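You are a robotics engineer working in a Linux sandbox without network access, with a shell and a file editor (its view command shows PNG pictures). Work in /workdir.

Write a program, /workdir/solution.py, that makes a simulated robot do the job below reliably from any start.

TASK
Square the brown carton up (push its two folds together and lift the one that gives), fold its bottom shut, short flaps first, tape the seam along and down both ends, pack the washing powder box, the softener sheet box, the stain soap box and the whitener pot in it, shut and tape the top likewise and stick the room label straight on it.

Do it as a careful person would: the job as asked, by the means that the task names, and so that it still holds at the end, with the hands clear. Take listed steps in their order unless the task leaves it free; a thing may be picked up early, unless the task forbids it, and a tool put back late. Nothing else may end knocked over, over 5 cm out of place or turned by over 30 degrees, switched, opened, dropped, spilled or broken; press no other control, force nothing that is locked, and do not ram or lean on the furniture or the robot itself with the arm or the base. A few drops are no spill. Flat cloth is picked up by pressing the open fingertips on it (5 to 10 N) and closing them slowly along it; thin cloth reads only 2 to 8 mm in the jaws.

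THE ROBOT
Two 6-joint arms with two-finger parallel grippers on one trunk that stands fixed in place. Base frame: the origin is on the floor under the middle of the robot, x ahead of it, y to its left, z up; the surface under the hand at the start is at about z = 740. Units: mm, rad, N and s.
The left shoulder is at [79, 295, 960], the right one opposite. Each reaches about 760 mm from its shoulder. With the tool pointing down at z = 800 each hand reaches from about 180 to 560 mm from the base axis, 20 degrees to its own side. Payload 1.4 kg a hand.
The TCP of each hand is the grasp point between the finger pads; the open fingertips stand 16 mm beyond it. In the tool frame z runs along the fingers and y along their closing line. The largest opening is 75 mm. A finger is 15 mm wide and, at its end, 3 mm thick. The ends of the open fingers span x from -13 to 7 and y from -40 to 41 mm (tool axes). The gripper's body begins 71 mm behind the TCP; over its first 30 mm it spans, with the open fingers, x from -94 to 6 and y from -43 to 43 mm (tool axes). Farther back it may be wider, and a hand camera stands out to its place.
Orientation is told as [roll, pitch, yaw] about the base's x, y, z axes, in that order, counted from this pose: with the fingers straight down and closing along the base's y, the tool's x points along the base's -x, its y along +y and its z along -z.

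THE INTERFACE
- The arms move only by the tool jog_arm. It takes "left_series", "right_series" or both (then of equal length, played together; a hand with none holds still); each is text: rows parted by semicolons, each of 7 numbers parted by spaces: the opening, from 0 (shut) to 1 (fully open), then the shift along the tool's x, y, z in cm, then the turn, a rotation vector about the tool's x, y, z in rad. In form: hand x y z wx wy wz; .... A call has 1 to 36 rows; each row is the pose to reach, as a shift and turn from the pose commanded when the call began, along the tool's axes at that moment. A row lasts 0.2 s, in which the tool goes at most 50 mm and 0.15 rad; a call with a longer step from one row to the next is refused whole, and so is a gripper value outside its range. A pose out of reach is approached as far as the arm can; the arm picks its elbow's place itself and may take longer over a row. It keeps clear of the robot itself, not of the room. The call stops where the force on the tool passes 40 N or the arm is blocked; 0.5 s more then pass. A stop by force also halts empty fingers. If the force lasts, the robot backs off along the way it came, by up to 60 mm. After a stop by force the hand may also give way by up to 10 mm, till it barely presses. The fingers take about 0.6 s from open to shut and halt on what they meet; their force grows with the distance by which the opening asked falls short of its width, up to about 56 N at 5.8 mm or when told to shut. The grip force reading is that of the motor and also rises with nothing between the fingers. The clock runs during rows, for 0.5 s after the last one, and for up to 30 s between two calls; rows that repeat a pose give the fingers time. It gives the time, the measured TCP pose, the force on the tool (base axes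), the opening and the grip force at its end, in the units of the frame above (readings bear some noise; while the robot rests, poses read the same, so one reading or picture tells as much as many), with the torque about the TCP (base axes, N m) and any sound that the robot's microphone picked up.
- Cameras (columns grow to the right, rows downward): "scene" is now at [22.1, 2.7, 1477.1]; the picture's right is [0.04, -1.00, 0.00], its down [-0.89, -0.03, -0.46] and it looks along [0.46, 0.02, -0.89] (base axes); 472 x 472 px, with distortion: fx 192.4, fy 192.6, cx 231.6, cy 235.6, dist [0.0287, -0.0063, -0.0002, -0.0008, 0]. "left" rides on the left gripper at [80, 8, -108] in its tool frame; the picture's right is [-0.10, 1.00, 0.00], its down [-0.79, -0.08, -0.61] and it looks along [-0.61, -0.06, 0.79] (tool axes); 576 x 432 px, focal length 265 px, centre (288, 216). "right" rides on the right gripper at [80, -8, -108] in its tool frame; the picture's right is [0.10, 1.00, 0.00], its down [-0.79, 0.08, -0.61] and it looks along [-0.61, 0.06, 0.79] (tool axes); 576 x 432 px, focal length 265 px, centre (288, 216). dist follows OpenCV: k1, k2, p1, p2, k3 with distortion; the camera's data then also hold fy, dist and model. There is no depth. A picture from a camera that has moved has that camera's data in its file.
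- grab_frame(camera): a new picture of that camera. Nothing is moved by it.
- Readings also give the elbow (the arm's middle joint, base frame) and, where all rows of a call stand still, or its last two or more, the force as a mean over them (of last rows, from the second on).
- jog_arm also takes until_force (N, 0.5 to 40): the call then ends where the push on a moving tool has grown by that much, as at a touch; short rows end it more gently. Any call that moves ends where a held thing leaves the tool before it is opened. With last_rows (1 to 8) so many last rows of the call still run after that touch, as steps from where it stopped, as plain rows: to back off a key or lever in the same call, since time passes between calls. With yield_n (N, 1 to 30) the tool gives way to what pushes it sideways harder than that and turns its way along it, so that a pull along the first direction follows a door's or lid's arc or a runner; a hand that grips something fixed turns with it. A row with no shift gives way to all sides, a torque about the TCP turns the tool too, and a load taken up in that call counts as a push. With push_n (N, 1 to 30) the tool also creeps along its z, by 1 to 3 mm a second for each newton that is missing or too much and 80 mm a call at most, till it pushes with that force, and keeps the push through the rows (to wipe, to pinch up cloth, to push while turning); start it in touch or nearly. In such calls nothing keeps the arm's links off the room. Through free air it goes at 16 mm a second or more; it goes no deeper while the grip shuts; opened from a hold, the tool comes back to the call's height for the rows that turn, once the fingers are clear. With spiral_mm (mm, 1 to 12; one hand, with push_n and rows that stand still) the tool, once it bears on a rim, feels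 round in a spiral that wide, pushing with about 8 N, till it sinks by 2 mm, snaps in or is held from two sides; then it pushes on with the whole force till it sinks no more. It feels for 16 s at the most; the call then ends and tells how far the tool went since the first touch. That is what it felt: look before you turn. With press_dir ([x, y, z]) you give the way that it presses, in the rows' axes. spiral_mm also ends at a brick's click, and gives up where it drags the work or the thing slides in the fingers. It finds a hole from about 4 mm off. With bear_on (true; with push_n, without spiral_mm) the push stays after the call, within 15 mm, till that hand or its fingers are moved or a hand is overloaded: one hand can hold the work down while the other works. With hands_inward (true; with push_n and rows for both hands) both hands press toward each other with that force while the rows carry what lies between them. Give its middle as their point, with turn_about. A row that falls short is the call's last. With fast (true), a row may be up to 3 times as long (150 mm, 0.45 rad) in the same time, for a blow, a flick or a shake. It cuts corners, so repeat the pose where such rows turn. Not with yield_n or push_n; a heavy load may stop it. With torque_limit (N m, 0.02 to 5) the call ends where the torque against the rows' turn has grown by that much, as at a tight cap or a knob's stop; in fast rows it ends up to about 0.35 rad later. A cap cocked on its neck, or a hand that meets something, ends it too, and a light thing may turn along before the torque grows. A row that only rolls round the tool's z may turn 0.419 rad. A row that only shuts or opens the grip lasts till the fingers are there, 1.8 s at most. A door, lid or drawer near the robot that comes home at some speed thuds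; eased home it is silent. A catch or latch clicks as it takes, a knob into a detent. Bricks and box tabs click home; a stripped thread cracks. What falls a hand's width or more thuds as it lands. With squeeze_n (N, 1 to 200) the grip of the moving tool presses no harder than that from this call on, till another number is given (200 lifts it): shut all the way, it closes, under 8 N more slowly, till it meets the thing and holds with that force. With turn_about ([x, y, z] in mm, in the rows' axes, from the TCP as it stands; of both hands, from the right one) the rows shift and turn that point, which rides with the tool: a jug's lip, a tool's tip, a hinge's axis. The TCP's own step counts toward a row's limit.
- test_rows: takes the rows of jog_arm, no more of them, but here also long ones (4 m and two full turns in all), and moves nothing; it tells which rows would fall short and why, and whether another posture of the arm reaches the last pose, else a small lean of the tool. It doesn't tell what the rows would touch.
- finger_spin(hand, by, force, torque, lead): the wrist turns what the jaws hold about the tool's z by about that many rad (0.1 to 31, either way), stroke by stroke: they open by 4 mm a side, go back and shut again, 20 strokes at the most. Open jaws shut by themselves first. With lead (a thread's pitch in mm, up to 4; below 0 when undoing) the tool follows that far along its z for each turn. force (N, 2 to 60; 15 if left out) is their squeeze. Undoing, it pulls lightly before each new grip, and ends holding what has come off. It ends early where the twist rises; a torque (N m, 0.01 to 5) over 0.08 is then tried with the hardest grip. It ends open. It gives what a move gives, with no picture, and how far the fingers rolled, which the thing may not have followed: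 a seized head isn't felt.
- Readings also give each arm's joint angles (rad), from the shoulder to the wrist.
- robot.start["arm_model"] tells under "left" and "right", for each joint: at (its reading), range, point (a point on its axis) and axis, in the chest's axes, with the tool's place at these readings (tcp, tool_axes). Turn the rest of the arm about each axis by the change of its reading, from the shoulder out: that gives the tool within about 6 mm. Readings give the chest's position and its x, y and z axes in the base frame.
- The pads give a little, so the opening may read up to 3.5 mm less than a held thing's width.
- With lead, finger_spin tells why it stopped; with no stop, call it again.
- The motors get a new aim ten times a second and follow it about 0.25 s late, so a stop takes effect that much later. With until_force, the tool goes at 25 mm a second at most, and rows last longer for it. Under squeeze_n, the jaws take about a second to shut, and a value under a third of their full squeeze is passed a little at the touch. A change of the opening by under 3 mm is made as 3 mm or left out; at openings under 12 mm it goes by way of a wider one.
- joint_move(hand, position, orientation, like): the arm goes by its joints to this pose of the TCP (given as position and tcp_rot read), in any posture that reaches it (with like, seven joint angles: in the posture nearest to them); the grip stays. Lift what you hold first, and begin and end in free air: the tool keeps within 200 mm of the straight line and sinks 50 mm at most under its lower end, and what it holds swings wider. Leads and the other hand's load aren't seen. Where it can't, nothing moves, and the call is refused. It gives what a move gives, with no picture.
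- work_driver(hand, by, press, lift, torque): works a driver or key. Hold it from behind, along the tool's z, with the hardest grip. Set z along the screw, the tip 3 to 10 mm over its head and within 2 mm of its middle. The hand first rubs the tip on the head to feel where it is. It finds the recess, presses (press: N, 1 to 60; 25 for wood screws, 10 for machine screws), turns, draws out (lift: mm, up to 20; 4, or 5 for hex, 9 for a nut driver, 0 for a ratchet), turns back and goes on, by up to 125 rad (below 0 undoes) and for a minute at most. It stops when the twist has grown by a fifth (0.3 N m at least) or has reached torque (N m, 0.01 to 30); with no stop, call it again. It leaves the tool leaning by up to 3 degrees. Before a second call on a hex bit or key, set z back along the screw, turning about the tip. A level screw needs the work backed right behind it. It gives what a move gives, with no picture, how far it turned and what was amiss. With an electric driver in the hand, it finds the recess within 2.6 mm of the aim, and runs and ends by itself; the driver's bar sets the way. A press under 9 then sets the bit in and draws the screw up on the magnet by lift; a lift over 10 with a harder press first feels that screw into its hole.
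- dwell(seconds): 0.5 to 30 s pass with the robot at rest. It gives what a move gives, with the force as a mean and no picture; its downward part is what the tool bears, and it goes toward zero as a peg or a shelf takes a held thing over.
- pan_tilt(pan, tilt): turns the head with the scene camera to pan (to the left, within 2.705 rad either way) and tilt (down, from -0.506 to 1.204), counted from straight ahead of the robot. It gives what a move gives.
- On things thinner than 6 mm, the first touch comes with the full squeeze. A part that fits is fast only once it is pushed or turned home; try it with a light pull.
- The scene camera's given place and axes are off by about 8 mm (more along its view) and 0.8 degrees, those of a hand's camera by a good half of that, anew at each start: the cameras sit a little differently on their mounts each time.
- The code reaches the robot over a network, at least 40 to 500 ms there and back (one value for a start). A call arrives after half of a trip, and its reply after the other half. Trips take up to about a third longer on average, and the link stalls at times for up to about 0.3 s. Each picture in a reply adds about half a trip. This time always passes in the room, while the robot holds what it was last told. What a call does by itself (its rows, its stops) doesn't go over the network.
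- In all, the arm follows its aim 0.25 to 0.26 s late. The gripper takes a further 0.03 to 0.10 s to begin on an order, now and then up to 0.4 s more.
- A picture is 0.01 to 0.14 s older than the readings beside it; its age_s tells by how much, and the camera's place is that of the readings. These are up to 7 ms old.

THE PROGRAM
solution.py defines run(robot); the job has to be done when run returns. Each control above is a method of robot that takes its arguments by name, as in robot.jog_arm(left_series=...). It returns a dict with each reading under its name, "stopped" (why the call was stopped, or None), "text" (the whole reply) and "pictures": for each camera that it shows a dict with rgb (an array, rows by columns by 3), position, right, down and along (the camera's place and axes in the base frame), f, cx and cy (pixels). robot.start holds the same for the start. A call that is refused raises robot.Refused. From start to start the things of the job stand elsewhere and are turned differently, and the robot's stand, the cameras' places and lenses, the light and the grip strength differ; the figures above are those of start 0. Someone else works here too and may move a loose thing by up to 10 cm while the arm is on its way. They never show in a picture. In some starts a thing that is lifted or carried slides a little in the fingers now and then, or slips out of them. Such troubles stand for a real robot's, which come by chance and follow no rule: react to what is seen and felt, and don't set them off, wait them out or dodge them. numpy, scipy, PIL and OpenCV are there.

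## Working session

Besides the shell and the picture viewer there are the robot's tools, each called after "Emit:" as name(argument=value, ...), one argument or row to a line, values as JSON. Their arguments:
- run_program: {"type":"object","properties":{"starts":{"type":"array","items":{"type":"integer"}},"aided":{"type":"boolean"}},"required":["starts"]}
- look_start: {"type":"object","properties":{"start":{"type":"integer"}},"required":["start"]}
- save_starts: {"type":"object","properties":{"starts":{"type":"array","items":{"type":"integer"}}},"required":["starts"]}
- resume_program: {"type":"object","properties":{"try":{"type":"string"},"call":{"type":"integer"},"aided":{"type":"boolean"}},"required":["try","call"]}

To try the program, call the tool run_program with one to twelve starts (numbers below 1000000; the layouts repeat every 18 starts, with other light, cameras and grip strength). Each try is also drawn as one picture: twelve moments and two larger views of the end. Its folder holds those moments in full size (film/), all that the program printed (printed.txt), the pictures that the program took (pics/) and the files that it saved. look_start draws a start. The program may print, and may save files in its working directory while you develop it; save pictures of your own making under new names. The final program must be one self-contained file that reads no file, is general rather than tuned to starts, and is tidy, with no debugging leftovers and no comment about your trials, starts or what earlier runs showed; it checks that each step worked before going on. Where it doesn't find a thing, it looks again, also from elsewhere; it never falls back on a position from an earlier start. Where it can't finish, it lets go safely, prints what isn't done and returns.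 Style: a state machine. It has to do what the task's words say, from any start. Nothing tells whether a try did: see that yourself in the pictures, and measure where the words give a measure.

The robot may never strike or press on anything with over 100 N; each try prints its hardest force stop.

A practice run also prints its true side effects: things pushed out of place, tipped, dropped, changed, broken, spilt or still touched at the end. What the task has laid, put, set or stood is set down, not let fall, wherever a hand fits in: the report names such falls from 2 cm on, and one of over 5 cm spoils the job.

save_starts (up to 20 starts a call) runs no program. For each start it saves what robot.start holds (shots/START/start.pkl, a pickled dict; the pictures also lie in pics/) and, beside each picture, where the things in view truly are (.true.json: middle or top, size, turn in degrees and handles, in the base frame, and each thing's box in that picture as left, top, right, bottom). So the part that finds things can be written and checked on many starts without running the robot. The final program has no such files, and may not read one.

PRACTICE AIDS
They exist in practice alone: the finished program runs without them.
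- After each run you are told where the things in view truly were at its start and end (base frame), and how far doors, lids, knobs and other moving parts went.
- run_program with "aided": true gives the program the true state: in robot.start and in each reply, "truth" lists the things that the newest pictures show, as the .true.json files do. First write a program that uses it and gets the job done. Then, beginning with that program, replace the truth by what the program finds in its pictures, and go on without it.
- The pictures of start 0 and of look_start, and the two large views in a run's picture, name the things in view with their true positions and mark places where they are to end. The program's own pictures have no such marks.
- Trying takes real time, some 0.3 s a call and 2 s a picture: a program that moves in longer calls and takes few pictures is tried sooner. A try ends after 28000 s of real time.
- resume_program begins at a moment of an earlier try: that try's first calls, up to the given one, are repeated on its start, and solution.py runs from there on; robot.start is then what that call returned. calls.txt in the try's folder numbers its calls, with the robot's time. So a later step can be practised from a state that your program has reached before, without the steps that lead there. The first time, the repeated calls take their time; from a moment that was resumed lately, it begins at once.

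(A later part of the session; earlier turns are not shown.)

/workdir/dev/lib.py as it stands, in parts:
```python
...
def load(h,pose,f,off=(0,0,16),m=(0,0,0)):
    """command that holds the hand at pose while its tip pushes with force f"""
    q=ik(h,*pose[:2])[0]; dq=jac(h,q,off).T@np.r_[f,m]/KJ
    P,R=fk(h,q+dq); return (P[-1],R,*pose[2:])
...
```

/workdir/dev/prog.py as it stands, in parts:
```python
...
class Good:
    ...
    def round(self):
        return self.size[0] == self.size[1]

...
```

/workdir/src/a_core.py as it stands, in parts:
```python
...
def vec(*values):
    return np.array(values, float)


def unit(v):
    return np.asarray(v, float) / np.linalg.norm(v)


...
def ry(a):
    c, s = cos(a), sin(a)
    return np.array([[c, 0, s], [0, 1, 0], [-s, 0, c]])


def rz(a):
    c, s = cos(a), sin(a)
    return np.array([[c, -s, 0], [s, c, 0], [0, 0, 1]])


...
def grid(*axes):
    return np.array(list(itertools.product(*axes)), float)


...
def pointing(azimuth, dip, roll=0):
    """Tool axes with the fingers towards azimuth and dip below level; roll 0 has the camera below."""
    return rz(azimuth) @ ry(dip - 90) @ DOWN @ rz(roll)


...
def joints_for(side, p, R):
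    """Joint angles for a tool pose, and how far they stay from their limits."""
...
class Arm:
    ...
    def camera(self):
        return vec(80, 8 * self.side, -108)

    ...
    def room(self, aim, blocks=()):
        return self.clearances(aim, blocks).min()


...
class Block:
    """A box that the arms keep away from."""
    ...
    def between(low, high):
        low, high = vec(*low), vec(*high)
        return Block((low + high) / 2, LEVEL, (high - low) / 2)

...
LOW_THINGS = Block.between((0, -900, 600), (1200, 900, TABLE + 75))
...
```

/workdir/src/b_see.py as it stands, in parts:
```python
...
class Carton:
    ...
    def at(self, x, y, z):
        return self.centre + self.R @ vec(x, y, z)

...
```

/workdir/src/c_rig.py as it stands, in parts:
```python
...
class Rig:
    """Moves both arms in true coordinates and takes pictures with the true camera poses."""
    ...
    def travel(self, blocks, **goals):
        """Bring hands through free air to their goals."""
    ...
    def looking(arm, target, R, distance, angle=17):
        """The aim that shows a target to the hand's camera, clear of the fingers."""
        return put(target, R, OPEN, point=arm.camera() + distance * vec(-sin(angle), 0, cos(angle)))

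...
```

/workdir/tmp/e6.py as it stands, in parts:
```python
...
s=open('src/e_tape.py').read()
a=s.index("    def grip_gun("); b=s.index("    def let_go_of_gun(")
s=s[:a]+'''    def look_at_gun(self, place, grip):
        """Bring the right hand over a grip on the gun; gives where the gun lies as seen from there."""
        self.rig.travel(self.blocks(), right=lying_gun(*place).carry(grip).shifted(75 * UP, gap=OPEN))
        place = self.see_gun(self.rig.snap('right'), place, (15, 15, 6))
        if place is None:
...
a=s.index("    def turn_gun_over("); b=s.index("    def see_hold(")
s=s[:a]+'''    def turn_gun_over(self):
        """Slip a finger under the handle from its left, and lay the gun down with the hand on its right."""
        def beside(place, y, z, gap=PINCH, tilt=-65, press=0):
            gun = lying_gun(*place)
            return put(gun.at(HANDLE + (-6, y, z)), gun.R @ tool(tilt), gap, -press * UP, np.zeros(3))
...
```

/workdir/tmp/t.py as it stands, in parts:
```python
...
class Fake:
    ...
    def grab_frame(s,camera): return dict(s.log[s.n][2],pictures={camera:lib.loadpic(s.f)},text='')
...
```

View /workdir/runs/162_start159/film.png

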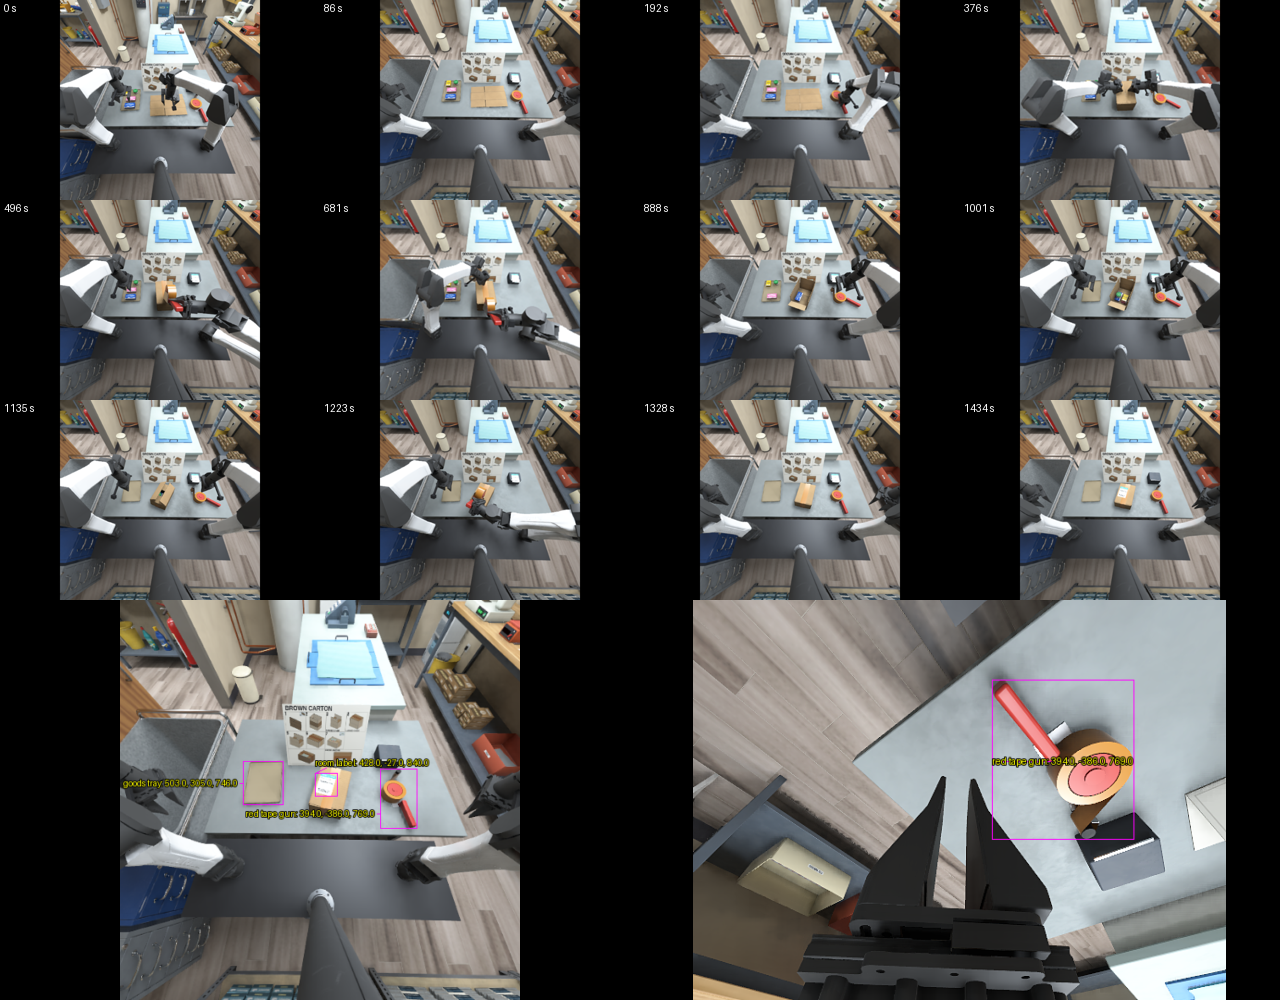

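```bash
cd /workdir; cat > tmp/farend.py <<'E'
"""farend.py RUN: hand pictures taken from beyond the far end after the top is taped"""
import sys,glob,json,cv2,numpy as np
for r in sorted(glob.glob('/workdir/runs/%s_start*'%sys.argv[1]))[:3]:
    pics=sorted(glob.glob(r+'/pics/*.png'),key=lambda s:int(s.split('/')[-1].split('_')[0]))
    print(r,[(p.split('/')[-1][:-4],np.round(json.load(open(p[:-4]+'.json'))['position']).astype(int).tolist()) for p in pics[-22:] if 'scene' not in p])
E
python tmp/farend.py 162
```

```text
/workdir/runs/162_start148 [('473_left', [220, 65, 1120]), ('483_left', [214, 58, 1122]), ('565_right', [372, -432, 955]), ('570_right', [366, -434, 880]), ('574_right', [406, -143, 1058]), ('653_right', [345, -674, 969]), ('674_right', [421, -566, 943]), ('682_right', [440, -565, 953])]
/workdir/runs/162_start149 [('522_left', [220, 69, 1122]), ('532_left', [209, 71, 1124]), ('615_right', [414, -424, 966]), ('619_right', [411, -431, 892]), ('623_right', [401, -143, 1068]), ('697_right', [348, -548, 964]), ('716_right', [538, -536, 959]), ('724_right', [563, -543, 965])]
/workdir/runs/162_start150 [('471_left', [225, 58, 1120]), ('481_left', [219, 58, 1123]), ('563_right', [397, -439, 962]), ('569_right', [396, -436, 884]), ('573_right', [406, -149, 1059]), ('645_right', [318, -550, 970]), ('664_right', [458, -394, 950]), ('673_right', [476, -403, 955])]
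```

```bash
cd /workdir && tail -2 runs/162_start159/calls.txt; tail -1 runs/162_start152/calls.txt; cat src/a_core.py src/b_see.py src/c_rig.py > solution.py && cat >> solution.py <<'E'


def views(rig, arm, end, out):
    sheet = Block(vec(550, -60, 740) + ry(40) @ vec(40, 0, 160), ry(40), vec(40, 230, 170))
    box = Block.between((260, -170, 740), (560, 100, 845))
    aims = [rig.looking(arm, end, pointing(az, dip, roll), d) for az, dip, roll, d in
            grid(range(-180, 180, 15), (15, 30, 45, 60, 75), range(-180, 180, 30), (260, 320))]
    aims = [a for a in aims if joints_for(arm.side, a.p, a.R)[1] > .1 and arm.room(a, rig.fixed + [sheet, box, LOW_THINGS]) > 15]
    best = max(aims, key=lambda a: unit(a.at(arm.camera()) - end) @ out)
    print(arm.name, best.p.round(), unit(best.at(arm.camera()) - end) @ out)
    return best, [sheet, box, LOW_THINGS]


def run(robot):
    rig = Rig(robot)
    rig.unsure.update(rig.arms)
    truth = {t['name']: t for t in robot.grab_frame(camera='scene')['truth']}
    label = truth['room label']
    R = rz(label['yaw'] + 90)
    end = vec(*label['centre']) + R @ vec(110, -30, -50)
    aim, blocks = views(rig, rig.right, end, R[:, 0])
    rig.travel(blocks, right=aim)
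    cv2.imwrite('far_end.png', robot.grab_frame(camera='right')['pictures']['right']['rgb'][..., ::-1])
E
python - <<'E'
import pickle,sys
sys.dont_write_bytecode=True
from solution import *
class F: start=pickle.load(open('shots/3/start.pkl','rb'))
rig=Rig(F()); views(rig,rig.right,vec(526,-85,790),rz(-16)[:,0])
E
```

```text
809 1434.1 s jog_arm
810 1434.2 s grab_frame
676 1173.7 s grab_frame
right [ 517. -156.  912.] 0.3327609402116263
```

Emit:
resume_program(
  try="162_start159",
  call=810,
  aided=true,
)

```text
start 159: the program ran to its end; ended at 1442 s after 4 calls; force stops 0; side effects: none; picture: runs/163_start159/film.png
truly, at the start (base frame, mm): brown carton middle [435.0, -13.0, 742.0], turned -88.0 degrees; washing powder box middle [415.0, 300.0, 760.0], turned -87.0 degrees; brown carton inside top [393.0, -14.0, 818.0], turned -88.0 degrees; softener sheet box middle [500.0, 305.0, 757.0], turned -87.0 degrees; stain soap box middle [588.0, 353.0, 757.0], turned -87.0 degrees; whitener pot middle [593.0, 267.0, 764.0], turned -87.0 degrees; room label middle [624.0, -381.0, 815.0], turned -94.0 degrees; brown carton front bottom flap middle [349.0, -16.0, 742.0], turned to 0.0 degrees (shut 90.0, open 0.0); brown carton back bottom flap middle [355.0, -166.0, 751.0], turned to 0.0 degrees (shut 90.0, open 0.0); brown carton left bottom flap middle [352.0, 19.0, 748.0], turned to 0.0 degrees (shut 90.0, open 0.0); brown carton back wall middle [441.0, -162.0, 751.0], turned to 178.0 degrees (shut 90.0, open 0.0); brown carton left wall middle [434.0, 22.0, 748.0], turned to 2.0 degrees (shut 90.0, open 0.0); goods tray middle [503.0, 305.0, 746.0], turned -87.0 degrees; brown carton front top flap middle [522.0,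 -9.0, 742.0], turned to 0.0 degrees (shut 90.0, open 0.0); brown carton left top flap middle [516.0, 26.0, 748.0], turned to 0.0 degrees (shut 90.0, open 0.0); brown carton back top flap middle [528.0, -159.0, 751.0], turned to 0.0 degrees (shut 90.0, open 0.0)
truly, at the end (base frame, mm): brown carton middle [430.0, 23.0, 790.0], turned -15.0 degrees; washing powder box middle [410.0, -13.0, 763.0], turned -16.0 degrees; brown carton inside top [410.0, -51.0, 748.0], turned -15.0 degrees; softener sheet box middle [394.0, -81.0, 760.0], turned -14.0 degrees; stain soap box middle [390.0, -77.0, 786.0], turned -106.0 degrees; whitener pot middle [408.0, -12.0, 799.0], turned -93.0 degrees; room label middle [428.0, -27.0, 840.0], turned -106.0 degrees; brown carton right top flap middle [483.0, -72.0, 832.0], turned to 92.5 degrees (shut 90.0, open 0.0); brown carton right wall middle [520.0, -81.0, 790.0], turned to 88.5 degrees (shut 90.0, open 0.0); brown carton back top flap middle [404.0, -90.0, 838.0], turned to 90.2 degrees (shut 90.0, open 0.0); brown carton back wall middle [394.0, -127.0, 790.0], turned to 91.5 degrees (shut 90.0, open 0.0); brown carton front top flap middle [420.0, -14.0, 838.0], turned to 90.3 degrees (shut 90.0, open 0.0); brown carton back bottom flap middle [404.0, -90.0, 742.0], turned to 90.0 degrees (shut 90.0, open 0.0); brown carton left top flap middle [341.0, -32.0, 834.0], turned to 90.0 degrees (shut 90.0, open 0.0); brown carton front bottom flap middle [420.0, -14.0, 742.0], turned to 90.0 degrees (shut 90.0, open 0.0); carton leaflet middle [710.0, -26.0, 873.0], turned -90.0 degrees
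truly, parts that move: brown carton front bottom flap turns from 90 (shut) to 0 (open) degrees: 0 at the start, -13.3 to 90.5 on the way, 90 at the end; brown carton back bottom flap turns from 90 (shut) to 0 (open) degrees: 0 at the start, -3.4 to 90.5 on the way, 90 at the end; brown carton left bottom flap turns from 90 (shut) to 0 (open) degrees: 0 at the start, -18.2 to 153.9 on the way, 89.7 at the end; brown carton back wall turns from 90 (shut) to 0 (open) degrees: 178 at the start, 45 to 178 on the way, 91.5 at the end; brown carton left wall turns from 90 (shut) to 0 (open) degrees: 2 at the start, 2 to 135 on the way, 88.5 at the end; brown carton front top flap turns from 90 (shut) to 0 (open) degrees: 0 at the start, -4.7 to 90.4 on the way, 90.3 at the end; brown carton left top flap turns from 90 (shut) to 0 (open) degrees: 0 at the start, -100.1 to 100.2 on the way, 90 at the end; brown carton back top flap turns from 90 (shut) to 0 (open) degrees: 0 at the start, -0.2 to 90.4 on the way, 90.2 at the end
right [ 517. -157.  912.] 0.3327609402116263
```

```bash
cd /workdir && cp solution.py dev/inspect_far.py; cp bak/solution_162.py solution.py; ls -d runs/163*; ls runs/163*
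```

```text
runs/163_start159
calls.txt
far_end.png
film
film.png
pics
printed.txt
solution.py
```

View /workdir/runs/163_start159/far_end.png

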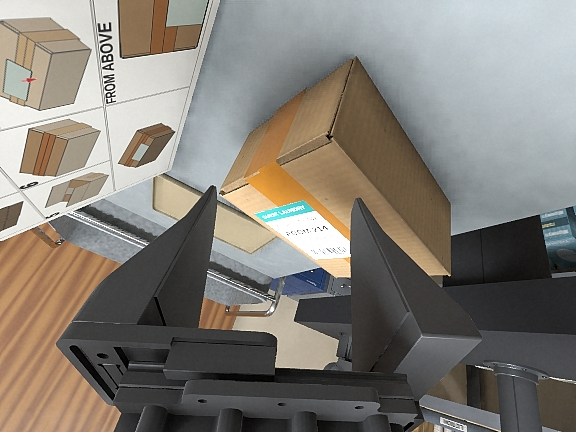

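```bash
cd /workdir && cmp solution.py bak/solution_162.py && echo same
```

```text
same
```

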